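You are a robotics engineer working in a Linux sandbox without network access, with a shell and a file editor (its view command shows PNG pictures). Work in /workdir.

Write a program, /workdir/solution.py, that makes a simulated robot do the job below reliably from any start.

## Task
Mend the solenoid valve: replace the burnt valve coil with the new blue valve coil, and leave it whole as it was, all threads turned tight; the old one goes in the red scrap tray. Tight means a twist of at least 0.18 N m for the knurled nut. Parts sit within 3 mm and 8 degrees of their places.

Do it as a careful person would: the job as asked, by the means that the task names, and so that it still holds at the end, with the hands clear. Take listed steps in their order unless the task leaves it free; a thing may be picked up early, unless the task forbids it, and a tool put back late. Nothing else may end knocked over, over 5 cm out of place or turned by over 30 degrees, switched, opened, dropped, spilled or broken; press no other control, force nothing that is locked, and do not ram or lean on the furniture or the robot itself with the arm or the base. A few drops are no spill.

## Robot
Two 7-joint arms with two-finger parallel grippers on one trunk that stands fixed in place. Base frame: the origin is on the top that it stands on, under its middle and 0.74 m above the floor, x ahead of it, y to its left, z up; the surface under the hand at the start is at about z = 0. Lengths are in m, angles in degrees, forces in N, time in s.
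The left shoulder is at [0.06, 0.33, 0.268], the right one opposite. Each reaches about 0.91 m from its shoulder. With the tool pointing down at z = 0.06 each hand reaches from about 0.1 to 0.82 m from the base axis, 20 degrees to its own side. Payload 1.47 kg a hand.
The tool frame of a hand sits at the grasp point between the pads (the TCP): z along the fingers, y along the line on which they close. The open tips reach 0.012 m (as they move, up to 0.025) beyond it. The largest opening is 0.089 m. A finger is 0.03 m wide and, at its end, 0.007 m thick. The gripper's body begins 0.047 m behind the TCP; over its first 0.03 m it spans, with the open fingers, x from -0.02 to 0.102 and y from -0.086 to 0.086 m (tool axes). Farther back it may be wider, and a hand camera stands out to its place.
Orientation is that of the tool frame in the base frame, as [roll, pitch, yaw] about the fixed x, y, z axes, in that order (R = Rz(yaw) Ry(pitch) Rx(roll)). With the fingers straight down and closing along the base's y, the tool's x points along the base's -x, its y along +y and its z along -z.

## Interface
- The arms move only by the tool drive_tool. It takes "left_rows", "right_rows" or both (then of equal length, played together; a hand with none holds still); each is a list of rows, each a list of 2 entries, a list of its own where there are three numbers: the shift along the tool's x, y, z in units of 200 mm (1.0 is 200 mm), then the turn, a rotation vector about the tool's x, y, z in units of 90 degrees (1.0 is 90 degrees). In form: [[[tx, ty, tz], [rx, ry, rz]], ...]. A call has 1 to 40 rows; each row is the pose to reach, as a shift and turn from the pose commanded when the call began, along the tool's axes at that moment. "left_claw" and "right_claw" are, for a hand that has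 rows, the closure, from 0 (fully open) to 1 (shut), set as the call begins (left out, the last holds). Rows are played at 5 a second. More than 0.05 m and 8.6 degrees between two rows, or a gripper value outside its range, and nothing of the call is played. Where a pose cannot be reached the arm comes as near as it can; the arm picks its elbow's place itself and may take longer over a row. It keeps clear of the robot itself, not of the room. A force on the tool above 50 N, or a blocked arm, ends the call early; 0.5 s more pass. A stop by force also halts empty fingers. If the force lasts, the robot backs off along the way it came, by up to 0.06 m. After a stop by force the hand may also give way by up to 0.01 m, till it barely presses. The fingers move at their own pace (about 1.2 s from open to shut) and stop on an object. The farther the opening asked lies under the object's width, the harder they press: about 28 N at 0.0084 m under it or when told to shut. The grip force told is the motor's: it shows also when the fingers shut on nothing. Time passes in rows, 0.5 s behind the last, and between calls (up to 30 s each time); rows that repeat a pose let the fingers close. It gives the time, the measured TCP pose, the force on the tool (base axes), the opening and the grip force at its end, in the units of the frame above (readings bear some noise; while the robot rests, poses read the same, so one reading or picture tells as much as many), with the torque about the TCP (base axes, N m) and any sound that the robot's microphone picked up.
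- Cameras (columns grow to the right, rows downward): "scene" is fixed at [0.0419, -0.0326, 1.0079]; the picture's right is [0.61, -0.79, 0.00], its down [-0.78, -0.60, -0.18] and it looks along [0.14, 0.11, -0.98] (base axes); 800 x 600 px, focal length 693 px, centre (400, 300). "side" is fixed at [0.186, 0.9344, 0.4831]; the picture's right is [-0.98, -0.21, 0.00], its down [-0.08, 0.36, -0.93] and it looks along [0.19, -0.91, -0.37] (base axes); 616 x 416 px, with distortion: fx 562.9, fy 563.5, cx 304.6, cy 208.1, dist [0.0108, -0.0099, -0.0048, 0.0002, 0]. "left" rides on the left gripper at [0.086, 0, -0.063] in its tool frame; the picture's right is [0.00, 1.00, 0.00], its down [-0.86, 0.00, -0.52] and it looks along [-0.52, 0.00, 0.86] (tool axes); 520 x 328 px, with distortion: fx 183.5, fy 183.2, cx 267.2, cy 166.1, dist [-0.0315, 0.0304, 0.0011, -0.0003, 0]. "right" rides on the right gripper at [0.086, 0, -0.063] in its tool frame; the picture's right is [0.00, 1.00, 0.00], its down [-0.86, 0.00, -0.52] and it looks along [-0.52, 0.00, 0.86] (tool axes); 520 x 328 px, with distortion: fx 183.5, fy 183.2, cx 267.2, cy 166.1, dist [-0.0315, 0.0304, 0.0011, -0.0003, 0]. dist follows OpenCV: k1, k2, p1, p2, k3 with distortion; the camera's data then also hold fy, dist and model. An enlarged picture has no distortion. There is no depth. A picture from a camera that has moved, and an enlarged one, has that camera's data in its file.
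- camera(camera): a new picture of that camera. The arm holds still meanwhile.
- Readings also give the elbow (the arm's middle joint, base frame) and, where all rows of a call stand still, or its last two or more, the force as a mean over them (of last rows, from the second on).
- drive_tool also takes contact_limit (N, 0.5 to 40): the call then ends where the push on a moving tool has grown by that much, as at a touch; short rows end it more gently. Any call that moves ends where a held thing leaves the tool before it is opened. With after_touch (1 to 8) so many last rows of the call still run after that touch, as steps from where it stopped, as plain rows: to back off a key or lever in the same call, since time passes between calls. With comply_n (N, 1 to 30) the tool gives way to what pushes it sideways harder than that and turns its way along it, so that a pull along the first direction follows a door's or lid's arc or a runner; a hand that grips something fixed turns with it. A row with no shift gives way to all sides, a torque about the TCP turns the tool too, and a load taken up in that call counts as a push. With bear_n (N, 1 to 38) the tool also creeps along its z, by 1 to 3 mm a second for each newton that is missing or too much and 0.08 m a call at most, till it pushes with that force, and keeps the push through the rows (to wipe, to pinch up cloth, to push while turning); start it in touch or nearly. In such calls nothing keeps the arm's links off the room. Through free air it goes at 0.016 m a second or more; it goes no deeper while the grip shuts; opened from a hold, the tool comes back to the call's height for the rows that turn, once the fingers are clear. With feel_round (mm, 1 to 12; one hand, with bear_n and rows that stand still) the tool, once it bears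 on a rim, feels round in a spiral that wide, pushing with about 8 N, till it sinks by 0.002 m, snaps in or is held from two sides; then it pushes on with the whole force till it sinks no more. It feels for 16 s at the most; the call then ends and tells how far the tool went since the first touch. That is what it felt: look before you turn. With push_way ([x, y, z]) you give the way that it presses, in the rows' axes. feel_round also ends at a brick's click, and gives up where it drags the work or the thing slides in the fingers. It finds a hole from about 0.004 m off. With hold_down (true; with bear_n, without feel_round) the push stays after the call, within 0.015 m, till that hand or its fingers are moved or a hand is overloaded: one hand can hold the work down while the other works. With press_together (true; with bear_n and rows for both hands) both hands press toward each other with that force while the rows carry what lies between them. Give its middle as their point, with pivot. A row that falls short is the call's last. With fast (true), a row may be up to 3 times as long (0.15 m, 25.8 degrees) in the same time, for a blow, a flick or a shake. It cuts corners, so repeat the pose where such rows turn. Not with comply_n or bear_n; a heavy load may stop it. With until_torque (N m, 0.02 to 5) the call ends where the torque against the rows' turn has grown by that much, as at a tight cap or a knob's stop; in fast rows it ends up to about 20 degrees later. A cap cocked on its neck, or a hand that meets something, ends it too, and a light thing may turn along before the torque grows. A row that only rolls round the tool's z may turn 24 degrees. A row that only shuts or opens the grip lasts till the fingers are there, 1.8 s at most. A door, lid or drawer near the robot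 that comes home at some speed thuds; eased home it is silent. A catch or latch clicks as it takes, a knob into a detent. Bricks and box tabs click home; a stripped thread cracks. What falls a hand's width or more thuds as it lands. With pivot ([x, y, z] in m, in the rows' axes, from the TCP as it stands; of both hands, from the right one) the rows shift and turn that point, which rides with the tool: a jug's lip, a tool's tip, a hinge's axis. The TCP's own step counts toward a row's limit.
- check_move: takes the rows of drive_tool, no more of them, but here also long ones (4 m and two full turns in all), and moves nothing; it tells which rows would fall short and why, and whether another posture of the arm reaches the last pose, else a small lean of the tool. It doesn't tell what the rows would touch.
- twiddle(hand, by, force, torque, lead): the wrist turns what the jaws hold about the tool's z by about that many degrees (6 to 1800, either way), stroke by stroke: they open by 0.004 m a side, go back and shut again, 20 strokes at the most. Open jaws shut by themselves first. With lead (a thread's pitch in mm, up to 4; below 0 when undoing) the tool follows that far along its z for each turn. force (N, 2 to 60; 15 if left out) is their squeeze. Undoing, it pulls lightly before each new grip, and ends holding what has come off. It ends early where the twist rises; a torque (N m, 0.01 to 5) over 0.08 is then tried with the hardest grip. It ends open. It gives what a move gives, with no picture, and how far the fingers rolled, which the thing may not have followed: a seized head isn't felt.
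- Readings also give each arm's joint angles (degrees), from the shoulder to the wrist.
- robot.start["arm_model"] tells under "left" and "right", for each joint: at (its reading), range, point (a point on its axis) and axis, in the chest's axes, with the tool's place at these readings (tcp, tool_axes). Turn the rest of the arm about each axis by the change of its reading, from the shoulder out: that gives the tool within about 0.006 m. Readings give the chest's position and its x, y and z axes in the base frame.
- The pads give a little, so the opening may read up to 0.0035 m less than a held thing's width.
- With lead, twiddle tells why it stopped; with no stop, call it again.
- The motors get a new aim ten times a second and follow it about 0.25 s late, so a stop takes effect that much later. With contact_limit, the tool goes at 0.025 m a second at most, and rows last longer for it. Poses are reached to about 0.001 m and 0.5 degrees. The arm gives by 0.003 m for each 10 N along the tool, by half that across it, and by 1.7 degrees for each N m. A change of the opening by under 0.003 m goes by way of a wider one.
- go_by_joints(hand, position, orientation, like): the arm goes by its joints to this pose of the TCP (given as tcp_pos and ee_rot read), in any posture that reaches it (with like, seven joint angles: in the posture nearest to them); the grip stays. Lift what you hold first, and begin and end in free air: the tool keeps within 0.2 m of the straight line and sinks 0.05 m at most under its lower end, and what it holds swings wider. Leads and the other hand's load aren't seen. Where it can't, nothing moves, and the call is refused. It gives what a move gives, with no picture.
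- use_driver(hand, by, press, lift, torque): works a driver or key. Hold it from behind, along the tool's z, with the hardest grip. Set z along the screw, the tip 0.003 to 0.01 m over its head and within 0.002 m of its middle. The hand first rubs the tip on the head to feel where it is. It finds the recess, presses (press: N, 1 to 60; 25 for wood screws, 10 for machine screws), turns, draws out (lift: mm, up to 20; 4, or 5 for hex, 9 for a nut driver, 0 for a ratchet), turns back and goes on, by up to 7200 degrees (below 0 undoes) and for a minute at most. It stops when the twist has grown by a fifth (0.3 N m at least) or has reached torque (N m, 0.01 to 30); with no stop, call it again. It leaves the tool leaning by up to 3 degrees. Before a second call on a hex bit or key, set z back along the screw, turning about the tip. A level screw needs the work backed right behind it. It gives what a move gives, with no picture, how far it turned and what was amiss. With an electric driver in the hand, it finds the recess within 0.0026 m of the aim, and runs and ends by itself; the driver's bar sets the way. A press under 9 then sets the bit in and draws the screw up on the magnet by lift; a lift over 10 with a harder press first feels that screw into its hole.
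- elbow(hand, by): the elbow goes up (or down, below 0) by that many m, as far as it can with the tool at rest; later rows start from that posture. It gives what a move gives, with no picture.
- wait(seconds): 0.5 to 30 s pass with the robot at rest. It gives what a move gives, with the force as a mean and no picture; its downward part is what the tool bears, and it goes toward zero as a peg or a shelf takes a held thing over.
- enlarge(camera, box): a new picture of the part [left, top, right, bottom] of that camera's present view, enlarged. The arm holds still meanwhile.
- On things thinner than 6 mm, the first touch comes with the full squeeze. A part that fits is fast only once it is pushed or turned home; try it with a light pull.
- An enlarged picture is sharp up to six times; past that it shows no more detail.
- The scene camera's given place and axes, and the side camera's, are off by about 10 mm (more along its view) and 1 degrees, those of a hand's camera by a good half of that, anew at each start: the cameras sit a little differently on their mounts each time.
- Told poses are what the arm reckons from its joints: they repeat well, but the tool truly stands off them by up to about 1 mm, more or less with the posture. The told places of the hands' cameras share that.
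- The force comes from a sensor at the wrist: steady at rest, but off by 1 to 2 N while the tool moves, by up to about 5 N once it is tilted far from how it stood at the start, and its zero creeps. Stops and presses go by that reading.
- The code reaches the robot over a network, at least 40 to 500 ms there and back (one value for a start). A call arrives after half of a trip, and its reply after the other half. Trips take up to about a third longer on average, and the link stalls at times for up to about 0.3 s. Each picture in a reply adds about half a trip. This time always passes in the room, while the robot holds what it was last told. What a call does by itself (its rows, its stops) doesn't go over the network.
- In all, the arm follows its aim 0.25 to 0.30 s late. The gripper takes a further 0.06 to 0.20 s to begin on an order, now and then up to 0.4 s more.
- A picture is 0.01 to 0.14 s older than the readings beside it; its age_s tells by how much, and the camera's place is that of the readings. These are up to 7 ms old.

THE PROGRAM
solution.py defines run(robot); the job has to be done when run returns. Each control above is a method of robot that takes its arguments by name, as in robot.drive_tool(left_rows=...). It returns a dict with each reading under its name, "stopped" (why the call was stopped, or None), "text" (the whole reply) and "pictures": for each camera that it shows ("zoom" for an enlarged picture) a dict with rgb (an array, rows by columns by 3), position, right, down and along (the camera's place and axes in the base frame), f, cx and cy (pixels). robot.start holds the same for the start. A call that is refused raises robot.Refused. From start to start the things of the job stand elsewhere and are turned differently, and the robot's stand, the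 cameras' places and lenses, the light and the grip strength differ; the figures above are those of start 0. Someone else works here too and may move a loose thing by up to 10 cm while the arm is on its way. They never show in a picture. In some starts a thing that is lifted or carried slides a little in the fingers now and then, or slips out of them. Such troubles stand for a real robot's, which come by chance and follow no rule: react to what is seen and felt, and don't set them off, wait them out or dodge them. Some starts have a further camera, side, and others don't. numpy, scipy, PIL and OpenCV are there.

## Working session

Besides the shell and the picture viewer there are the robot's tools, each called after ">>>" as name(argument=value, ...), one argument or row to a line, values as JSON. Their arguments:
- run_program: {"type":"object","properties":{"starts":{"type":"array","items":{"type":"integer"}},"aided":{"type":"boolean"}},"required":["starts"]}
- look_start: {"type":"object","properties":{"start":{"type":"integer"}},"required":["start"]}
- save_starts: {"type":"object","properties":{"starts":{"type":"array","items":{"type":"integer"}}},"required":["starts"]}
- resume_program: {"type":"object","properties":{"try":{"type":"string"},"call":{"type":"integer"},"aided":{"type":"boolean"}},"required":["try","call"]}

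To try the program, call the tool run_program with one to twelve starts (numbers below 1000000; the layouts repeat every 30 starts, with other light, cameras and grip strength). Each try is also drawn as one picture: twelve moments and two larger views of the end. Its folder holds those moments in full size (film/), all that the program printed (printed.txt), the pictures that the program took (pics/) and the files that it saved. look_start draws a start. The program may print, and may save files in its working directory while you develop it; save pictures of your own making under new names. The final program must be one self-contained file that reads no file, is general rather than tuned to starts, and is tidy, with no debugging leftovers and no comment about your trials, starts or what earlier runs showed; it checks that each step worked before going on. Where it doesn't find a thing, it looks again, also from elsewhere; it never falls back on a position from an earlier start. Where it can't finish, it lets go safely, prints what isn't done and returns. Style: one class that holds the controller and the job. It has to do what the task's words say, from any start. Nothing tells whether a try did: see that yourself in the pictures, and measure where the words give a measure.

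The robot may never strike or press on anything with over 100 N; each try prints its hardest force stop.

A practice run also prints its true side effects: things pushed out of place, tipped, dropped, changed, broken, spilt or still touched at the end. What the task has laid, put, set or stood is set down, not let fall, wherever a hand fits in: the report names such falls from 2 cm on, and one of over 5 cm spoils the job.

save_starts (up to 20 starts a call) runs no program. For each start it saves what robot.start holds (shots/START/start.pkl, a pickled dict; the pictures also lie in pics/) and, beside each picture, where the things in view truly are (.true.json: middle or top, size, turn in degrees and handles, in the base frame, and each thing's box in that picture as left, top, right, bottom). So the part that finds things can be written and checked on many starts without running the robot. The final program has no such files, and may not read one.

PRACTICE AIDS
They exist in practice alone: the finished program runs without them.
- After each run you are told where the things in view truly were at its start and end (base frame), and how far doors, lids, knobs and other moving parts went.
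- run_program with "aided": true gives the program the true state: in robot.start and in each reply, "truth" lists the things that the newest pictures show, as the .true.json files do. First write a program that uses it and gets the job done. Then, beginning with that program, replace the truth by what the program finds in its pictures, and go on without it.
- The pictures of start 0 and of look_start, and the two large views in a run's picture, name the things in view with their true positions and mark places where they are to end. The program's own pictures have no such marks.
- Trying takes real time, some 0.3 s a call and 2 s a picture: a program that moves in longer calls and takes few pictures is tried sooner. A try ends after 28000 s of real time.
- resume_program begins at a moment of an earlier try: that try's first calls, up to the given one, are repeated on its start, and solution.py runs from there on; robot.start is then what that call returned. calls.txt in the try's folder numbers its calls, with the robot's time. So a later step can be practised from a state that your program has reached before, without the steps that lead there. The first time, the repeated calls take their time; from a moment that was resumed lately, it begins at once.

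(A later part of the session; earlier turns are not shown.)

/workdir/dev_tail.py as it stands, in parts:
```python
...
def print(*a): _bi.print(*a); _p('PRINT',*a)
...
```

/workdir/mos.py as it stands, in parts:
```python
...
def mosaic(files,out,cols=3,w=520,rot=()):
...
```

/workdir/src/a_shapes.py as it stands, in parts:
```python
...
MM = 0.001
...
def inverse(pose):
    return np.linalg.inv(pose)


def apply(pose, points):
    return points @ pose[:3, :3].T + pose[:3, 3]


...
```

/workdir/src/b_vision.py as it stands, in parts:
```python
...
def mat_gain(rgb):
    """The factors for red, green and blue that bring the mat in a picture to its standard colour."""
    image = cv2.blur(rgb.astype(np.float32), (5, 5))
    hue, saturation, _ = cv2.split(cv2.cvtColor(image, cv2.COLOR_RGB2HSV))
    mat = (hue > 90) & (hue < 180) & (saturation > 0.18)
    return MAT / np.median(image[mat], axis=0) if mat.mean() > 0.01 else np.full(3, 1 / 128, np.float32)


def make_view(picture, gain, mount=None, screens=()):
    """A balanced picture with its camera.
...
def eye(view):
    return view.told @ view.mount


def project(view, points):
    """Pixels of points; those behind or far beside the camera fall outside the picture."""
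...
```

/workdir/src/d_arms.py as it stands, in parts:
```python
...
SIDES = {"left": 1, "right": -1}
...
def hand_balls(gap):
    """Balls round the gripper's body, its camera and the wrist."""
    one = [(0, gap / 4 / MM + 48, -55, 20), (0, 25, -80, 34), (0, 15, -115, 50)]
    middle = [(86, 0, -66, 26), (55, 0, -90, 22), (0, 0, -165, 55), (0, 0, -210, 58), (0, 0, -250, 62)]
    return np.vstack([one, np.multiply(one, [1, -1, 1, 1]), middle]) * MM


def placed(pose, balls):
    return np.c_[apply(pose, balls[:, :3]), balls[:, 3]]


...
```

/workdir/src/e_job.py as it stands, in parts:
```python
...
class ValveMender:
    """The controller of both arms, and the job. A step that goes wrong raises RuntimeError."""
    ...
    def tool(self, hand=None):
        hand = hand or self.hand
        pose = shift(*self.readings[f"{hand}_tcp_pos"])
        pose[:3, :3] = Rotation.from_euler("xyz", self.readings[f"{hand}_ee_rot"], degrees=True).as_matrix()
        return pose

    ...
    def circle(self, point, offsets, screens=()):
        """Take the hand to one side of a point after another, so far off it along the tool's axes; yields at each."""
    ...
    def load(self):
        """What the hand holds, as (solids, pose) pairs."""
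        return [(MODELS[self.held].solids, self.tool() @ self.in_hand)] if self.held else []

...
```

```bash
cd /workdir && cat src/a_shapes.py src/d_arms.py; cat dev_tail.py e6.py
```

```text
"""Mend the solenoid valve: change its burnt coil for the blue one and tighten the nut.

Things are found by fitting small solid models to the pictures. The same models keep the
arms clear of them. Poses are 4 x 4 matrices in the base frame, lengths are in metres and
angles in degrees, unless a name or docstring says otherwise.
"""
import itertools
from types import SimpleNamespace

import cv2
import numpy as np
from scipy import ndimage
from scipy.spatial.transform import Rotation

MM = 0.001
UP = np.array([0.0, 0.0, 1.0])


# ---------------------------------------------------------------- geometry

def shift(x=0.0, y=0.0, z=0.0):
    pose = np.eye(4)
    pose[:3, 3] = x, y, z
    return pose


def turn(x=0.0, y=0.0, z=0.0):
    """The pose of a rotation vector."""
    pose = np.eye(4)
    pose[:3, :3] = cv2.Rodrigues(np.radians([x, y, z]))[0]
    return pose


def inverse(pose):
    return np.linalg.inv(pose)


def apply(pose, points):
    return points @ pose[:3, :3].T + pose[:3, 3]


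def unit(vectors):
    return vectors / (np.linalg.norm(vectors, axis=-1, keepdims=True) + 1e-12)


def wrap(angle):
    return (angle + 180.0) % 360.0 - 180.0


def heading(vector):
    return np.degrees(np.arctan2(vector[1], vector[0]))


def lean(pose):
    """The angle between a pose's z axis and the vertical."""
    return np.degrees(np.arccos(np.clip(pose[2, 2], -1.0, 1.0)))


def rotation_vector(pose):
    return Rotation.from_matrix(pose[:3, :3]).as_rotvec(degrees=True)


def apart(a, b):
    return np.linalg.norm(a[:3, 3] - b[:3, 3])


def about(pose, rotation):
    """The pose turned about its own origin by a rotation given in base axes."""
    turned = rotation @ pose
    turned[:3, 3] = pose[:3, 3]
    return turned


def upright(pose):
    """The pose turned by the least angle that brings its z axis up."""
    return about(pose, turn(*unit(np.cross(pose[:3, 2], UP + [1e-6, 0, 0])) * lean(pose)))


# ---------------------------------------------------------------- models of the things

def prism(outline, low, high, side, ends=None, at=None, solid=True):
    """A convex prism, in mm, with the colours of its side and of its two ends."""
    at = np.eye(4) if at is None else at
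    count = len(outline)
    foot, top = (apply(at, np.c_[outline, np.full(count, z)]) * MM for z in (low, high))
    way = np.roll(foot, -1, axis=0) - foot
    normals = np.vstack([unit(np.cross(way, at[:3, 2])), at[:3, 2], -at[:3, 2]])
    offsets = (normals * np.vstack([foot, top[0], foot[0]])).sum(axis=1)
    return SimpleNamespace(foot=foot, top=top, normals=normals, offsets=offsets, solid=solid,
                           colours=[side] * count + [side if ends is None else ends] * 2)


def block(x0, x1, y0, y1, *rest, **options):
    return prism([(x0, y0), (x1, y0), (x1, y1), (x0, y1)], *rest, **options)


def rod(radius, *rest, sides=48, **options):
    angles = np.arange(sides) * 2 * np.pi / sides
    return prism(radius * np.c_[np.cos(angles), np.sin(angles)], *rest, **options)


def mark(x, y, z, radius, flip=0, sides=16):
    """A round mark on a face, such as a screw's head or the mouth of a bore."""
    return rod(radius, -0.01, 0, "", "steel", sides=sides, at=shift(x, y, z) @ turn(x=flip), solid=False)


def apron(half_x, half_y, width):
    """The strips of bare mat round a rectangular foot."""
    return [block(-x, x, y + 2, y + width, -0.1, 0, "", "green", at=turn(z=90 * k), solid=False)
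            for k, (x, y) in enumerate([(half_x, half_y), (half_y, half_x)] * 2)]


def faces(part):
    """Each face of a prism: its number, its corners counter-clockwise and its neighbours."""
    count = len(part.foot)
    for i in range(count):
        j = (i + 1) % count
        corners = [part.foot[i], part.foot[j], part.top[j], part.top[i]]
        yield i, np.array(corners), [count + 1, j, count, (i - 1) % count]
    yield count, part.top, range(count)
    yield count + 1, part.foot[::-1], [(count - 2 - i) % count for i in range(count)]


def model(parts, spacing):
    """Prisms with sample points, about so many mm apart, along their edges and on their faces."""
    edges, patches = [], []
    for part in parts:
        size = np.ptp(np.vstack([part.foot, part.top]), axis=0).max()
        for number, corners, neighbours in faces(part):
            colour, normal = part.colours[number], part.normals[number]
            if not colour:
                continue
            sides = np.roll(corners, -1, axis=0) - corners
            counts = np.ceil(np.linalg.norm(sides, axis=1) / (spacing * MM)).astype(int)
            steps = [(np.arange(n) + 0.5) / n for n in counts]
            for corner, side, along, other in zip(corners, sides, steps, neighbours):
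                crease = colour == "steel" and part.normals[other] @ normal < 0.1
                border = part.colours[other] != colour or crease
                edges += [(corner + s * side, unit(side), normal, part.normals[other], border, size, colour)
                          for s in along if colour != "green"]
            if colour == "cap":
                middle = corners.mean(axis=0)
                patches += [(0.7 * corner + 0.3 * middle, np.cross(corner - middle, side) / 2, colour)
                            for corner, side in zip(corners, sides) if len(corners) > 4]
            elif len(corners) == 4 and (part.solid or normal[2] > 0):
                area = np.linalg.norm(np.cross(sides[0], sides[1])) / counts[0] / counts[1]
                patches += [(corners[0] + s * sides[0] + t * sides[1], area * normal, colour)
                            for s in steps[0] for t in steps[1]]
    return SimpleNamespace(solids=[part for part in parts if part.solid],
                           edges=columns(edges, "point tangent normal beyond border size colour"),
                           patches=columns(patches, "point area colour"))


def columns(rows, names):
    return SimpleNamespace(**{name: np.array(column) for name, column in zip(names.split(), zip(*rows))})


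def barrel(colour):
    """A coil without its connector: the coloured wrap, the end caps and the bore."""
    return [rod(19.8, -17.9, 17.9, colour, ""), rod(19.2, -19, 19, "cap"),
            mark(0, 0, 19.05, 7.5, sides=32), mark(0, 0, -19.05, 7.5, flip=180, sides=32)]


def connector():
    """A coil's connector: toward -y from the coil's middle, with the pins in its lower half."""
    pins = [block(x - 0.4, x + 0.4, -27.6, -22.9, -7.1, -1.2, "steel") for x in (-6, 0, 6)]
    return [block(-10.6, 10.6, -22.9, -15, -11.2, 10.1, "steel"), *pins]


def valve():
    corners = list(itertools.product((-1, 1), repeat=2))
    return model([block(-70, 70, -50, 50, 7.2, 11.2, "slate"),
                  block(-69, 69, -49, 49, 0, 8, ""),
                  block(-24.3, 24.3, -17.75, 17.75, 11, 44.5, "brass"),
                  block(-22, 22, -22, 22, 42, 47, ""),
                  rod(15, -40.4, 40.4, "brass", sides=6, at=shift(z=26.7) @ turn(y=90)),
                  rod(13, 46, 50, "", "steel", sides=6),
                  rod(7, 49, 88, "steel", sides=24),
                  rod(4.65, 86, 97.8, "steel", sides=24),
                  *(mark(59 * x, 39 * y, 13, 2.65) for x, y in corners),
                  *(mark(17.2 * x, 17.3 * y, 48, 2.35) for x, y in corners),
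                  *apron(70, 50, 14)], 6)


def tray():
    walls = [block(-65, 65, 61, 65, 0, 30, "red", at=turn(z=90 * k)) for k in range(4)]
    return model([block(-61, 61, -61, 61, 0, 4, "", "red"), *walls, *apron(65, 65, 20)], 16)


def leaflet():
    across = turn(z=90) @ turn(x=90)
    sheet = prism([(-96, 0), (-94, 0), (43, 264), (41, 265)], -210, 210, "paper", "", at=across)
    stand = prism([(-90, 0), (97, 0), (43, 260)], -210, 210, "", at=across)
    drawings = {"dark": [(30, 174, 12, 116), (-160, -40, 20, 50), (-185, -85, 148, 172)],
                "brass": [(60, 144, 48, 80), (-135, -65, 42, 76), (-165, -105, 168, 198)]}
    printed = [block(*box, 0, 0.1, "", colour, at=shift(y=-96) @ turn(x=62.6), solid=False)
               for colour, boxes in drawings.items() for box in boxes]
    return model([sheet, stand, *printed, *apron(210, 96, 50)[1:]], 20)


MODELS = {
    "valve": valve(),
    "tray": tray(),
    "leaflet": leaflet(),
    "board": model([block(-50, 50, -50, 50, 0, 10, "wood")], 12),
    "new coil": model(barrel("blue") + connector(), 3),
    "old coil": model(barrel("brown") + connector(), 3),
    "nut": model([rod(13.75, -3.5, 7.5, "steel", sides=32), rod(9, -7.5, -3.5, "", "steel", sides=24),
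                  mark(0, 0, 7.55, 5.25), mark(0, 0, -7.55, 5.25, flip=180)], 4),
}
BARRELS = {"new coil": model(barrel("blue"), 3), "old coil": model(barrel("brown"), 3), "nut": MODELS["nut"]}
CONNECTOR = model(connector(), 2)


def fingers(gap):
    """The two fingers as solids in the tool frame."""
    half, tip = gap / 2 / MM, finger_reach(gap) / MM
    return [part for at in (np.eye(4), turn(z=180))
            for part in (block(-15, 15, half, half + 7, tip - 45, tip, "", at=at),
                         block(-10, 10, half + 3, half + 15, tip - 80, tip - 7, "", at=at))]


def finger_reach(gap):
    """How far the finger tips stand beyond the TCP at an opening."""
    return np.interp(gap, [0.0, 0.028, 0.05, 0.07, 0.089], [0.022, 0.025, 0.0245, 0.02, 0.012])


def clearance(solids, pose, points):
    """How far, at the least, each point is from solids at a pose; below 0 inside them."""
    local = apply(inverse(pose), points)
    return np.min([(local @ s.normals.T - s.offsets).max(axis=-1) for s in solids], axis=0)


def crosses(solids, pose, starts, ends):
    """Which of the straight stretches pass through solids at a pose."""
    starts, ends = apply(inverse(pose), starts), apply(inverse(pose), ends)
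    hit = np.zeros(len(starts), bool)
    for s in solids:
        rate = (ends - starts) @ s.normals.T + 1e-12
        when = (s.offsets - 0.2 * MM - starts @ s.normals.T) / rate
        enters = np.where(rate < 0, when, 0.0).max(axis=1)
        hit |= np.maximum(enters, 0.0) < np.minimum(np.where(rate > 0, when, 1.0).min(axis=1), 1.0)
    return hit



# ---------------------------------------------------------------- the arms

SIDES = {"left": 1, "right": -1}
LENS = np.array([0.086, 0.0, -0.063])
MAST = np.array([(0.05, 0, 0.08, 0.045), (0, 0, 0.04, 0.06), *((0, 0, z, 0.03) for z in np.arange(0.12, 0.7, 0.05))])


def hanging(point, yaw, pitch=0.0):
    """A tool pose that points down, with the hand's camera toward yaw and raised by pitch."""
    return shift(*point) @ turn(z=yaw) @ turn(x=180) @ turn(y=pitch)


def make_arm(start, hand):
    told, chest = start["arm_model"][hand], np.array(start["chest position"])
    tool = shift(*chest + told["tcp"])
    tool[:3, :3] = Rotation.from_matrix(np.transpose(told["tool_axes"])).as_matrix()
    return SimpleNamespace(side=SIDES[hand], rest=np.array(told["at"]), limits=np.transpose(told["range"]),
                           points=chest + told["point"], axes=unit(np.array(told["axis"])), tool=tool)


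def forward(arm, angles):
    """The tool's pose and each joint's point and axis, for seven joint angles."""
    pose, points, axes = np.eye(4), [], []
    for point, axis, angle in zip(arm.points, arm.axes, angles - arm.rest):
        points.append(apply(pose, point))
        axes.append(pose[:3, :3] @ axis)
        step = turn(*axis * angle)
        step[:3, 3] = point - step[:3, :3] @ point
        pose = pose @ step
    return pose @ arm.tool, np.array(points), np.array(axes)


def slack(arm, angles):
    """How far each joint is from the nearer end of its range."""
    return np.minimum(angles - arm.limits[0], arm.limits[1] - angles)


def posture(arm, tool):
    """The joint angles that reach a pose with the elbow up, or None."""
    bearing = heading(apply(tool, np.array([0, 0, -0.247])) - arm.points[0])
    yaw = heading(upright(tool @ turn(x=180))[:3, 0])
    angles = np.array([-arm.side * bearing, -10, 0, 135, 0, 55, arm.side * wrap(yaw - bearing)])
    for _ in range(20):
        pose, points, axes = forward(arm, angles)
        error = np.r_[tool[:3, 3] - pose[:3, 3], 0.3 * np.radians(rotation_vector(tool @ inverse(pose)))]
        if np.linalg.norm(error) < 0.5 * MM:
            angles[6] = wrap(angles[6])
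            return angles if slack(arm, angles).min() > 1 else None
        rates = np.c_[np.cross(axes, pose[:3, 3] - points), 0.3 * axes].T * [1, 1, 0, 1, 1, 1, 1]
        change = rates.T @ np.linalg.solve(rates @ rates.T + 1e-4 * np.eye(6), error)
        angles = angles + np.degrees(change * min(1.0, 0.5 / np.abs(change).max()))
    return None


def finger_balls(gap):
    """Balls round the fingers and their links, as rows of x, y, z and radius in the tool frame."""
    half, tip = gap / 2 / MM, finger_reach(gap) / MM
    one = [(x, half + 3.5, tip - back, 4.5) for x in (-11, -4, 4, 11) for back in (3.5, 13)]
    one += [(0, half + 7, tip - 24, 12), (0, half + 10, tip - 45, 16)]
    return np.vstack([one, np.multiply(one, [1, -1, 1, 1])]) * MM


def hand_balls(gap):
    """Balls round the gripper's body, its camera and the wrist."""
    one = [(0, gap / 4 / MM + 48, -55, 20), (0, 25, -80, 34), (0, 15, -115, 50)]
    middle = [(86, 0, -66, 26), (55, 0, -90, 22), (0, 0, -165, 55), (0, 0, -210, 58), (0, 0, -250, 62)]
    return np.vstack([one, np.multiply(one, [1, -1, 1, 1]), middle]) * MM


def placed(pose, balls):
    return np.c_[apply(pose, balls[:, :3]), balls[:, 3]]


def arm_balls(arm, angles, gap):
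    """An arm's tool pose, and balls round its parts: from the column to the elbow, forearm, hand and fingers."""
    tool, points, axes = forward(arm, angles)
    column = np.linspace([*points[0, :2], 0.03, 0.06], [*points[0], 0.075], 5)
    shoulder = [[*points[0] + side * axes[1], 0.06] for side in (-0.075, 0.075)]
    upper = np.linspace([*points[0], 0.085], [*points[2], 0.075], 6)
    return SimpleNamespace(tool=tool, upper=np.vstack([column, shoulder, upper]),
                           fore=np.linspace([*points[3], 0.095], [*points[4], 0.065], 6),
                           hand=placed(tool, hand_balls(gap)), fingers=placed(tool, finger_balls(gap)))


def between(some, others):
    """The least distance between two sets of balls."""
    return (np.linalg.norm(some[:, None, :3] - others[:, :3], axis=2) - some[:, 3:] - others[:, 3]).min()


# ================================================================ DEV ONLY
import pickle as _pk, builtins as _bi, time as _tm, traceback as _tb
np.set_printoptions(precision=2,suppress=True,linewidth=200)
_f=open('out.txt','w'); _depth=[0]; _log=[]
def _p(*a): _bi.print('  '*_depth[0]+' '.join(str(x) for x in a),file=_f,flush=True)
def print(*a): _bi.print(*a); _p('PRINT',*a)
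def _s(x):
    if isinstance(x,np.ndarray) and x.shape==(4,4):
        y=x if x[2,2]>-0.3 else x@turn(x=180)
        return '<%.1f %.1f %.1f y%.1f l%.1f%s>'%(*x[:3,3]*1000,heading(upright(y)[:3,0]),lean(y),'' if y is x else 'v')
    if isinstance(x,np.ndarray) and x.size<8: return str((x*1000).round(1))
    if isinstance(x,(float,np.floating)): return '%.4g'%x
    if isinstance(x,(str,int,bool,np.bool_)) or x is None: return str(x)
    if isinstance(x,(tuple,list)): return '('+','.join(_s(y) for y in x[:3])+(',..%d'%len(x) if len(x)>3 else '')+')'
    return '.'
def _trace(n):
    g=getattr(ValveMender,n)
    def w(self,*a,**k):
        _p(n,*[_s(x) for x in a]); _depth[0]+=1
        try: r=g(self,*a,**k)
        finally: _depth[0]-=1
        ex=''
        if n in('track_held','grip'): ex='in_hand '+_s(self.in_hand)+' pitch %.1f'%pitch_of(self.in_hand)
        if n=='calibrate': ex='mount %s %s'%(self.mounts[self.hand][:3,3]*1000,rotation_vector(self.mounts[self.hand]))
        if n=='choose_hand': ex=self.hand
        if n=='survey': ex=str(np.array(self.bounds))+str({k:_s(v) for k,v in self.things.items()})
        if ex or _s(r) not in('None','.'): _p(' =',n,_s(r),ex)
        return r
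    w.__name__=n; setattr(ValveMender,n,w)
for _n in [k for k,v in vars(ValveMender).items() if callable(v) and k[0]!='_' and k not in 'call tool gap angles check_grip solids room strain parking rows drive move rise set_gap passable swing view_of glance zoom on_mat valve_group valve_views load on_stem stroke_strain take in_reach travel travel_to_any circle look_about free_places pose_of force twist other fitting_cost elbow_room route try_any in_tray underside fitting_turns likely_places over_stem edge_away'.split()]: _trace(_n)
def _tf(n):
    g=globals()[n]
    def w(*a,**k):
        _q[0]+=1
        try: r=g(*a,**k)
        finally: _q[0]-=1
        if not _q[0]:
            nm=a[0] if isinstance(a[0],str) else next((k for D in(MODELS,BARRELS) for k,v in D.items() if v is a[0][0][0]),'?')
            _p('~',n,nm,_s(r),_tr(nm))
        return r
    globals()[n]=w
_q=[0]; _T={}
_NM={'leaflet':'valve leaflet','tray':'red scrap tray','valve':'solenoid valve','board':'spares board','new coil':'blue valve coil','old coil':'burnt valve coil','nut':'knurled nut'}
def _tr(n):
    t=_T.get(_NM.get(n)); return 'TRUE %s y%.0f t%s'%([round(c*1000) for c in t['centre']],t['yaw'],t.get('tilt')) if t else ''
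for _n in('fit_edges','fit_part','fit_held','find_connector','part_places','spot'): _tf(_n)
class _R:
    def __init__(s,r): s.r=r; s.start=r.start; s.Refused=r.Refused; s.job=None
    def __getattr__(s,n):
        def f(**k):
            j=s.job; h=j.hand
            try: r=getattr(s.r,n)(**k)
            except s.Refused as e: _p('REFUSED',n,str(e)[:150],k if n!='drive_tool' else ''); raise
            for t in r.get('truth') or []:
                if 'centre' in t: _T[t['name']]=t
            if n in('camera','enlarge'):
                pic=list(r['pictures'].values())[0]
                _log.append(dict(pic=pic,cam=k['camera'],tag='/'.join(x.name for x in _tb.extract_stack()[-9:-3] if x.name not in('w','<listcomp>','<genexpr>','mend','attempt','run')),r={a:b for a,b in {**j.readings,**r}.items() if a.startswith(('left','right'))},T=dict(_T),things=dict(j.things),fitted=dict(j.fitted),held=j.held,in_hand=j.in_hand,bounds=j.bounds,mounts={a:b.copy() for a,b in j.mounts.items()}))
                _p('pic',len(_log)-1,k['camera'])
            elif n=='check_move':
                if 'short' in r['text']: _p('check',r['text'][:200])
            else:
                j.readings.update(r); a={x:(round(y,2) if isinstance(y,float) else y) for x,y in k.items() if not x.endswith('rows') and x not in('hand','position','orientation','like')}
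                _p('>',n[:5],h[0],a or '','t%.0f'%r['time_s'],_s(j.tool()),'F',r[h+'_ft_force'],'Tz',r[h+'_torque'][2],'g%.1f'%(r[h+'_finger_gap']*1000),*(['q',[round(x) for x in r[h+'_joint angles']]] if n!='drive_tool' else []),*(['STOP',r['stopped'][:110]] if r['stopped'] else []),*([l for l in r['text'].split('\n') if not l.startswith(('left','right','chest','time_s','stopped'))]))
            return r
        return f
def run(robot):
    R=_R(robot); R.job=j=ValveMender(R); t0=_tm.process_time()
    try: _main(j)
    except Exception: _p(_tb.format_exc()); _bi.print('CRASH',_tb.format_exc()[-300:])
    _p('cpu',_tm.process_time()-t0); _pk.dump(_log,open('log.pkl','wb'))
def _main(j): j.mend()
def _main(j):
    rng=np.random.default_rng(int(abs(j.tool()[0,3])*1e4))
    def drops(name,n):
        def fetch(): j.fetch(name)
        for k in range(n):
            ok=j.attempt(fetch,5); t=_T[_NM[name]]
            print('TEST',name,k,ok,'tilt',t.get('tilt'))
            if not ok: return False
            v=j.things['valve'][:3,3]; P=[hanging((v[0]+rng.uniform(-.04,.1),v[1]+rng.uniform(-.12,.12),0.15),y,rng.choice([0,0,50])) for y in range(0,360,30)]
            j.travel_to_any([p for p in P if j.strain(p)<0.5]); p=j.tool()@j.in_hand; j.held=None; j.set_gap(0.06); j.things[name]=shift(*p[:2,3],PARTS[name].half)
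            j.call('wait',seconds=2); j.glance(j.hand); t=_T[_NM[name]]; print('DROPPED',(inverse(j.things['valve'])@shift(*t['centre']))[:3,3]*1000,t.get('tilt'))
        return True
    all(j.attempt(s) for s in(j.survey,j.take_nut_off,j.scrap_old_coil)) and drops('new coil',3) and j.attempt(j.fit_new_coil)
    j.attempt(j.put_aside)
    drops('nut',3) and 'new coil' in j.fitted and j.attempt(j.fit_nut) and print('MENDED')
```

```bash
cd /workdir && ls runs | tail -12; cat lg.sh; cat vw.py; grep -n "met something" runs/021_start86/out.txt | head; ls runs/021_start86
```

```text
018_start95
018_start99
019_start91
020_start91
021_start61
021_start63
021_start64
021_start65
021_start70
021_start73
021_start75
021_start86
#!/bin/sh
# lg.sh run : compact log
grep -v "^ *track_\|^ *feel\|= feel\|~ spot\|recognise\|overlook\|park\|^ *grasps\|attempt" runs/$1/out.txt | sed 's/^ *//; s/stopped in row//; s/the force on the tool changed by as much as was asked.*/touch/; s/.contact_limit.: //; s/fit_edges/fe/; s/.[a-z]*_claw.: /c/; s/ ([a-z]* hand)//; s/drive //' | awk '/^pic/{p=p" #"$2; next} {print $0 p; p=""}' | sed 's/ F \[[^]]*\] Tz [-0-9.]*//; s/go_by_joints it found no way there; nothing moved//' | cut -c1-170
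from dv import *
import sys
# vw.py cols w overlay run:idx,idx ...
ims=[]
for a in sys.argv[4:]:
    r,idx=a.split(':'); L=load2(r)
    for i in eval('['+idx+']'):
        l=L[i]; im=show(l['v'],items(l) if sys.argv[3]=='1' else [],1); cv2.putText(im,f"{r.split('start')[1]}#{i} {l['tag'].split('/')[-1]}",(3,20),0,0.7,(0,255,255),2); ims.append(im)
mos.mosaic(ims,'pics/m.png',int(sys.argv[1]),int(sys.argv[2]))
534:  PRINT fetch: the fingers met something on the way to the new coil
569:  PRINT fetch: the fingers met something on the way to the new coil
604:  PRINT fetch: the fingers met something on the way to the new coil
638:  PRINT fetch: the fingers met something on the way to the new coil
673:  PRINT fetch: the fingers met something on the way to the new coil
calls.txt
film
film.png
log.pkl
out.txt
pics
printed.txt
solution.py
```

```bash
cd /workdir && sed -n 500,545p runs/021_start86/out.txt | cut -c1-260; grep "= survey" runs/021_start86/out.txt; cat runs/021_start86/printed.txt; cat dv.py
```

```text
        > go_by r  t532 <302.0 -202.5 135.5 y20.0 l0.1v> F [0.1, 0.4, 0.3] Tz 0.0 g88.4 q [28, -33, 0, 163, 0, 50, 8]
        > go_by r  t535 <233.4 -190.1 135.2 y140.0 l0.3v> F [0.1, 0.2, 0.1] Tz 0.0 g88.4 q [40, -48, 0, 171, -1, 57, -100]
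        > go_by r  t537 <233.6 -190.0 109.0 y139.9 l0.2v> F [-0.1, 0.0, -0.1] Tz 0.0 g88.4 q [40, -44, -1, 174, -1, 50, -100]
        pic 70 right
        > go_by r  t539 <233.4 -190.2 135.0 y139.9 l0.3v> F [0.1, 0.6, -0.1] Tz 0.0 g88.4 q [40, -48, -1, 171, -1, 57, -100]
        > go_by r  t544 <271.3 -255.2 134.9 y-79.9 l0.2v> F [0.2, 0.4, 0.1] Tz -0.01 g88.4 q [19, -48, 0, 171, 0, 57, 99]
        > go_by r  t545 <271.6 -255.1 109.0 y-79.8 l0.2v> F [0.3, 0.4, 0.1] Tz 0.0 g88.4 q [19, -43, 0, 173, 1, 50, 99]
        pic 71 right
        ~ fit_part new coil (<270.1 -211.9 25.7 y-132.1 l10.3>,0.08867) TRUE [297, -272, 18] y21 t90
      pic 72 right
      ~ part_places new coil ([ 296.9 -267.3   20. ]) TRUE [297, -272, 18] y21 t90
      inspect new coil [ 296.9 -267.3   20. ]
        > go_by r  t554 <334.7 -254.2 109.7 y20.0 l0.1v> F [-0.5, 0.5, 0.2] Tz 0.0 g88.4 q [15, -26, 0, 163, 0, 43, -4]
        pic 73 right
        > go_by r  t558 <289.7 -307.0 109.8 y-100.2 l0.2v> F [0.4, 0.5, 0.3] Tz -0.01 g88.4 q [4, -42, 2, 172, 2, 49, 105]
        pic 74 right
        > go_by r  t564 <277.1 -232.3 110.1 y119.9 l0.0v> F [0.4, 0.2, 0.3] Tz 0.0 g88.4 q [25, -39, -1, 171, -1, 48, -95]
        pic 75 right
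        ~ fit_part new coil (<299.9 -271.1 20.2 y-42.1 l89.9>,0.9086) TRUE [297, -272, 18] y21 t90
       = inspect <299.9 -271.1 20.2 y-42.1 l89.9> 
     = find <299.9 -271.1 20.2 y-42.1 l89.9> 
    grip new coil <299.9 -271.1 20.2 y-42.1 l89.9> .
      grasps new coil <299.9 -271.1 20.2 y-42.1 l89.9> .
       = grasps (<304.3 -280.8 27.7 y109.7 l55.1v>,<303.6 -278.6 30.2 y110.2 l40.1v>,<305.9 -277.7 35.7 y104.7 l43.5v>,..29) 
      > go_by r  t572 <321.5 -318.4 55.8 y109.6 l55.0v> F [0.6, -0.9, -0.1] Tz 0.02 g88.4 q [-24, 15, -1, 140, 34, 75, -160]
      > drive r {'right_claw': 0.26} t573 <321.3 -318.0 55.8 y109.6 l54.9v> F [0.7, -0.8, -0.3] Tz 0.04 g66.4
      recheck new coil <299.9 -271.1 20.2 y-42.1 l89.9>
        pic 76 right
        ~ fit_edges new coil (<300.5 -271.0 20.2 y-42.1 l89.9>,0.9645) TRUE [297, -272, 18] y21 t90
       = recheck <300.5 -271.0 20.2 y-42.1 l89.9> 
      feel <304.8 -280.8 27.7 y109.7 l55.1v> 0.005 6
        > drive r {'contact_limit': 6.0} t576 <311.8 -297.4 41.0 y109.6 l54.9v> F [0.8, -0.9, -0.2] Tz 0.04 g66.4 STOP stopped in row 8 (right hand): the force on the tool changed by as much as was asked; the commanded pose now l
        > drive r {'contact_limit': 6.0} t578 <311.9 -297.6 41.0 y109.6 l54.9v> F [0.9, -1.0, 1.7] Tz 0.04 g66.4 STOP stopped in row 2 (right hand): the force on the tool changed by as much as was asked; the commanded pose now l
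       = feel 0.02261 
  PRINT fetch: the fingers met something on the way to the new coil
  > wait r {'seconds': 1.0} t579 <311.8 -297.6 41.0 y109.6 l54.9v> F [0.7, -1.3, 2.0] Tz 0.01 g66.4 q [-23, 16, 1, 144, 37, 71, -160]
  retreat
    > drive r  t584 <312.0 -297.9 152.1 y109.6 l55.1v> F [0.7, -1.5, -0.5] Tz 0.01 g66.4
  fetch new coil
    put_aside
    choose_hand (0.2999,-0.2711,0.05) (0.1744,-0.1985,0.12)
      park
     = choose_hand None right
    find new coil
      > drive r {'right_claw': 0.0} t586 <312.0 -297.8 151.8 y109.6 l55.2v> F [0.9, -1.4, -0.2] Tz 0.03 g88.4
      inspect new coil [ 299.9 -271.1   20.2]
   = survey None [ 0.71 -0.86  0.51]{'leaflet': '<594.3 -207.2 0.0 y-90.9 l0.0>', 'board': '<334.4 59.2 0.0 y-4.1 l0.0>', 'valve': '<175.6 -201.7 0.0 y-29.9 l0.0>', 'tray': '<361.1 -396.4 0.0 y-1.8 l0.0>', 'new coil': '<303.7 104.3 20.0 y0.0 l0.0>'}
TEST new coil 0 True tilt 17
DROPPED [ 52.07 152.29  18.13] 90
fetch: the new coil isn't in the fingers
TEST new coil 1 True tilt 0
DROPPED [142.94  -3.1   18.02] 90
fetch: the fingers met something on the way to the new coil
fetch: the fingers met something on the way to the new coil
fetch: the fingers met something on the way to the new coil
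fetch: the fingers met something on the way to the new coil
fetch: the fingers met something on the way to the new coil
TEST new coil 2 False tilt 90
TEST nut 0 True tilt 0
DROPPED [-73.9   88.56   8.24] 0
TEST nut 1 True tilt 0
DROPPED [32.27 88.07  8.14] 0
TEST nut 2 True tilt 0
DROPPED [57.82 87.67  8.12] 0
import pickle,glob,time,mos
for f in sorted(glob.glob('src/[a-x]_*.py')): exec(compile(open(f).read(),f,'exec'))
np.set_printoptions(precision=2,suppress=True,linewidth=170)
def tool_of(l,h):
    T=shift(*l['r'][h+'_tcp_pos']); T[:3,:3]=Rotation.from_euler('xyz',l['r'][h+'_ee_rot'],degrees=True).as_matrix(); return T
def load(run):
    L=pickle.load(open(f'runs/{run}/log.pkl','rb')); G={}; M={'left':np.eye(4),'right':np.eye(4)}
    for l in L:
        c=l['cam']; G.setdefault(c,mat_gain(l['pic']['rgb']))
        l['v']=make_view(l['pic'],G[c],M.get(c),[(fingers(l['r'][c+'_finger_gap']),tool_of(l,c))] if c in M else [])
    return L,M
def show(view,items,scale=1,reach=None):
    im=np.clip(view.image[:,:,::-1]*150,0,255).astype('u1'); im=cv2.resize(im,None,fx=scale,fy=scale,interpolation=cv2.INTER_CUBIC)
    for shape,pose in items:
        i,p,t,o=visible_edges(shape,pose,view,[(s.solids,q) for s,q in items])
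        for u in (project(view,p)+0.5)*scale-0.5:
            if abs(u).max()<5000: cv2.circle(im,(int(u[0]*16),int(u[1]*16)),16,(255,0,255),-1,cv2.LINE_AA,4)
    return im
def pr(T): return f'{T[:3,3]*1000} yaw {heading(upright(T)[:3,0]):.1f} lean {lean(T):.1f}'
def load2(run):
    L=pickle.load(open(f'runs/{run}/log.pkl','rb')); G={}
    for l in L:
        c=l['cam']; G.setdefault(c,mat_gain(l['pic']['rgb']))
        l['v']=make_view(l['pic'],G[c],L[-1]['mounts'].get(c),[(fingers(l['r'][c+'_finger_gap']),tool_of(l,c))] if c in SIDES else [])
    return L
def items(l):
    it=[(MODELS[n],p) for n,p in l['things'].items()]
    if 'valve' in l['things']: it+=[(MODELS[n],l['things']['valve']@p) for n,p in l['fitted'].items()]
    if l['held']: it.append((MODELS[l['held']],tool_of(l,l['cam'] if l['cam'] in SIDES else 'left')@l['in_hand']))
    return it
def job_at(l,hand='left',s=0):
    st=pickle.load(open(f'shots/{s%30}/start.pkl','rb')); j=ValveMender(SimpleNamespace(start=st)); j.readings.update(l['r']); j.hand=hand
    j.things=dict(l['things']); j.fitted=dict(l['fitted']); j.held=l['held']; j.in_hand=l['in_hand']; j.bounds=l['bounds']; beside(j); return j
def beside(self):
    for hand, other in itertools.permutations(SIDES):
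        idle = arm_balls(self.arms[other], posture(self.arms[other], self.parking(other)), 0.089)
        self.beside[hand] = np.vstack([MAST, idle.upper, idle.fore, idle.hand])
def job_true(s):
    import lay
    T=lay.truth(s); st=pickle.load(open(f'shots/{s}/start.pkl','rb')); j=ValveMender(SimpleNamespace(start=st))
    for n,m in lay.NM.items():
        if m in T: t=T[m]; j.things[n]=shift(*t['centre'][:2],t['centre'][2]*(n=='new coil'))@turn(z=t['yaw'])
    j.bounds=(0.75,min(-0.44,j.things['valve'][1,3]-0.63),0.7); beside(j); return j
```

```bash
cd /workdir && ls runs/021_start86/film runs/021_start65/film; grep -n "STOP" runs/021_start86/out.txt | sed -n 1,60p | cut -c1-130 | grep "l5[45]"; grep -n "STOP" runs/021_start65/out.txt | cut -c1-130 | grep "l5[45]"; grep "= survey" runs/021_start65/out.txt; python3 - <<'E'
import pickle
for r in ('021_start86','021_start65'):
    L=pickle.load(open(f'runs/{r}/log.pkl','rb')); last=None
    for i,l in enumerate(L):
        t=l['T'].get('burnt valve coil'); u=l['T'].get('red scrap tray')
        if t and u:
            k=(tuple(t['centre']),t.get('tilt'),round(t['yaw']),tuple(u['centre']))
            if k!=last: print(r,i,k)
            last=k
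E
```

```text
runs/021_start65/film:
00_0s.png
01_22s.png
02_99s.png
03_225s.png
04_295s.png
05_369s.png
06_491s.png
07_612s.png
08_760s.png
09_945s.png
10_1218s.png
11_1491s.png

runs/021_start86/film:
00_0s.png
01_18s.png
02_41s.png
03_105s.png
04_227s.png
05_292s.png
06_344s.png
07_435s.png
08_512s.png
09_607s.png
10_757s.png
11_852s.png
531:        > drive r {'contact_limit': 6.0} t576 <311.8 -297.4 41.0 y109.6 l54.9v> F [0.8, -0.9, -0.2] Tz 0.04 g66.4 STOP stopped
532:        > drive r {'contact_limit': 6.0} t578 <311.9 -297.6 41.0 y109.6 l54.9v> F [0.9, -1.0, 1.7] Tz 0.04 g66.4 STOP stopped 
565:        > drive r {'contact_limit': 6.0} t612 <312.6 -295.8 39.9 y109.5 l54.7v> F [1.2, -1.2, 0.0] Tz 0.07 g66.4 STOP stopped 
566:        > drive r {'contact_limit': 6.0} t613 <311.7 -296.0 39.3 y109.2 l54.6v> F [0.0, -1.7, 2.4] Tz -0.04 g66.4 STOP stopped
567:        > drive r {'contact_limit': 6.0} t614 <312.6 -295.8 39.8 y109.0 l54.8v> F [1.0, -0.6, 2.0] Tz 0.08 g66.4 STOP stopped 
600:        > drive r {'contact_limit': 6.0} t648 <311.9 -297.2 40.4 y109.4 l55.0v> F [0.8, -1.5, 0.5] Tz 0.04 g66.4 STOP stopped 
601:        > drive r {'contact_limit': 6.0} t650 <311.4 -295.2 39.5 y109.5 l54.4v> F [1.1, -1.1, 1.5] Tz 0.06 g66.4 STOP stopped 
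602:        > drive r {'contact_limit': 6.0} t651 <311.4 -296.2 39.5 y109.3 l54.3v> F [-0.2, -1.3, 3.7] Tz -0.07 g66.4 STOP stoppe
635:        > drive r {'contact_limit': 6.0} t685 <312.2 -297.1 40.7 y109.4 l54.8v> F [0.9, -1.2, 1.5] Tz 0.05 g66.4 STOP stopped 
636:        > drive r {'contact_limit': 6.0} t687 <312.5 -297.3 40.4 y109.0 l54.6v> F [0.7, -1.4, 1.7] Tz 0.0 g66.4 STOP stopped i
669:        > drive r {'contact_limit': 6.0} t720 <312.1 -297.6 41.0 y109.5 l54.8v> F [0.9, -1.2, 0.9] Tz 0.04 g66.4 STOP stopped 
670:        > drive r {'contact_limit': 6.0} t722 <312.3 -295.7 39.7 y109.7 l54.1v> F [0.9, -0.4, 1.1] Tz 0.07 g66.4 STOP stopped 
671:        > drive r {'contact_limit': 6.0} t723 <311.9 -295.7 39.8 y109.3 l54.6v> F [0.7, -1.4, -0.1] Tz 0.02 g66.4 STOP stopped
528:          > drive l {'contact_limit': 6.0} t562 <242.4 -26.8 39.2 y89.4 l54.3v> F [-3.0, -1.1, -0.8] Tz -0.37 g66.0 STOP stopp
529:          > drive l {'contact_limit': 6.0} t563 <242.3 -26.6 38.8 y89.8 l54.1v> F [-3.1, -0.1, 0.9] Tz -0.38 g66.0 STOP stoppe
563:          > drive l {'contact_limit': 6.0} t598 <242.5 -26.3 39.0 y89.7 l54.3v> F [-2.5, -0.7, -0.5] Tz -0.31 g66.0 STOP stopp
564:          > drive l {'contact_limit': 6.0} t599 <242.9 -26.9 39.6 y89.4 l54.5v> F [-3.4, 0.5, 2.1] Tz -0.39 g66.0 STOP stopped
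598:          > drive l {'contact_limit': 6.0} t634 <243.5 -26.8 39.6 y89.6 l54.5v> F [-2.8, -0.2, 0.4] Tz -0.34 g66.0 STOP stoppe
599:          > drive l {'contact_limit': 6.0} t635 <243.0 -26.9 39.3 y89.6 l54.3v> F [-2.9, -0.1, 1.9] Tz -0.33 g66.0 STOP stoppe
633:          > drive l {'contact_limit': 6.0} t670 <242.9 -26.5 39.0 y89.4 l54.2v> F [-2.8, -0.5, 0.4] Tz -0.33 g66.0 STOP stoppe
634:          > drive l {'contact_limit': 6.0} t671 <243.0 -27.0 38.7 y89.4 l54.1v> F [-2.8, 0.3, 1.2] Tz -0.32 g66.0 STOP stopped
668:          > drive l {'contact_limit': 6.0} t706 <242.6 -26.3 39.2 y90.0 l54.3v> F [-1.9, -1.0, 0.2] Tz -0.27 g66.0 STOP stoppe
669:          > drive l {'contact_limit': 6.0} t708 <242.3 -26.5 39.3 y89.7 l54.3v> F [-3.1, 0.0, 2.1] Tz -0.35 g66.0 STOP stopped
703:          > drive l {'contact_limit': 6.0} t743 <243.0 -27.1 38.8 y89.8 l54.2v> F [-2.5, 0.1, 1.2] Tz -0.3 g66.0 STOP stopped 
704:          > drive l {'contact_limit': 6.0} t744 <242.9 -26.9 38.6 y89.8 l54.1v> F [-3.2, 0.1, 2.2] Tz -0.36 g66.0 STOP stopped
   = survey None [ 0.68 -0.57  0.76]{'leaflet': '<546.5 147.5 0.0 y-95.1 l0.0>', 'board': '<258.5 301.1 0.0 y-172.4 l0.0>', 'valve': '<337.2 134.6 0.0 y-95.2 l0.0>', 'tray': '<272.9 -139.1 0.0 y72.5 l0.0>', 'new coil': '<221.5 31.4 20.0 y0.0 l0.0>'}
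021_start86 0 ((0.173, -0.202, 0.069), 0, -30, (0.358, -0.4, 0.015))
021_start86 34 ((0.172, -0.202, 0.142), 0, -30, (0.358, -0.4, 0.015))
021_start86 35 ((0.359, -0.401, 0.053), 0, -30, (0.358, -0.4, 0.015))
021_start86 37 ((0.359, -0.401, 0.023), 0, -30, (0.358, -0.4, 0.015))
021_start86 77 ((0.359, -0.398, 0.023), 0, -30, (0.358, -0.4, 0.015))
021_start86 81 ((0.356, -0.388, 0.023), 0, -29, (0.358, -0.4, 0.015))
021_start86 85 ((0.354, -0.382, 0.023), 0, -30, (0.358, -0.4, 0.015))
021_start86 89 ((0.352, -0.377, 0.023), 0, -30, (0.358, -0.4, 0.015))
021_start86 93 ((0.349, -0.368, 0.023), 0, -30, (0.358, -0.4, 0.015))
021_start65 0 ((0.336, 0.129, 0.069), 0, -96, (0.276, -0.146, 0.015))
021_start65 29 ((0.335, 0.129, 0.069), 0, -96, (0.276, -0.146, 0.015))
021_start65 34 ((0.335, 0.129, 0.142), 0, -96, (0.276, -0.146, 0.015))
021_start65 35 ((0.269, -0.139, 0.052), 0, -90, (0.276, -0.146, 0.015))
021_start65 36 ((0.269, -0.139, 0.053), 0, -90, (0.276, -0.146, 0.015))
021_start65 37 ((0.269, -0.14, 0.023), 0, -90, (0.276, -0.146, 0.015))
021_start65 74 ((0.269, -0.138, 0.023), 0, -90, (0.276, -0.146, 0.015))
021_start65 78 ((0.268, -0.134, 0.023), 0, -91, (0.276, -0.147, 0.015))
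021_start65 82 ((0.268, -0.129, 0.023), 0, -91, (0.276, -0.147, 0.015))
021_start65 86 ((0.267, -0.123, 0.023), 0, -91, (0.276, -0.147, 0.015))
021_start65 90 ((0.267, -0.117, 0.023), 0, -91, (0.276, -0.147, 0.015))
021_start65 94 ((0.266, -0.11, 0.023), 0, -92, (0.276, -0.147, 0.015))
021_start65 98 ((0.275, -0.095, 0.023), 0, -95, (0.28, -0.139, 0.015))
```

View /workdir/start0/pics/000_side.png

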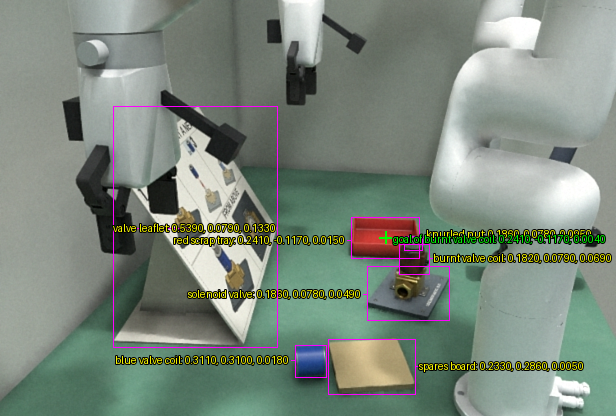

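```bash
cd /workdir && cat > t22.py <<'E'
from dv import *
import glob,os
ims=[]
for s in range(30):
    f=f'shots/{s}/start.pkl'
    if not os.path.exists(f): continue
    st=pickle.load(open(f,'rb'))
    if 'side' not in st['pictures']: continue
    j=ValveMender(SimpleNamespace(start=st)); p=st['pictures']['side']
    v=make_view(p,mat_gain(p['rgb']),None,[])
    for h in SIDES:
        T=j.tool(h); c=project(v,apply(T,np.array([0,0,-.1])))
        e=apply(inverse(T),eye(v)[:3,3])
        if not(60<c[0]<556 and 40<c[1]<376) or np.linalg.norm(e)>0.75: continue
        K=4; im=cv2.resize(p['rgb'][:,:,::-1],None,fx=K,fy=K,interpolation=cv2.INTER_CUBIC)
        for b in placed(T,hand_balls(.089)):
            u=(project(v,b[:3])+.5)*K; r=b[3]*v.focus[0]/apply(inverse(eye(v)),b[:3])[2]*K
            cv2.circle(im,(int(u[0]),int(u[1])),int(r),(0,255,255),1)
        for x in range(-80,-29,10):
            for z in range(-60,-181,-10):
                u=(project(v,apply(T,np.array([x,0,z])*MM))+.5)*K; cv2.circle(im,(int(u[0]),int(u[1])),4 if z%50==0 and x==-50 else 2,(0,0,255),-1)
        x0,y0=int(max(0,c[0]-130)*K),int(max(0,c[1]-150)*K); crop=np.zeros((300*K,260*K,3),'u1'); q=im[y0:y0+300*K,x0:x0+260*K]; crop[:q.shape[0],:q.shape[1]]=q
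        cv2.putText(crop,f'{s} {h} {(e*1000).round()}',(5,40),0,1.3,(255,0,255),3); ims.append(crop); print(s,h,e)
mos.mosaic(ims[:4],'pics/m.png',2,700)
E
python3 t22.py
```

```text
0 left [ 0.26  0.48 -0.21]
12 left [ 0.27  0.48 -0.2 ]
```

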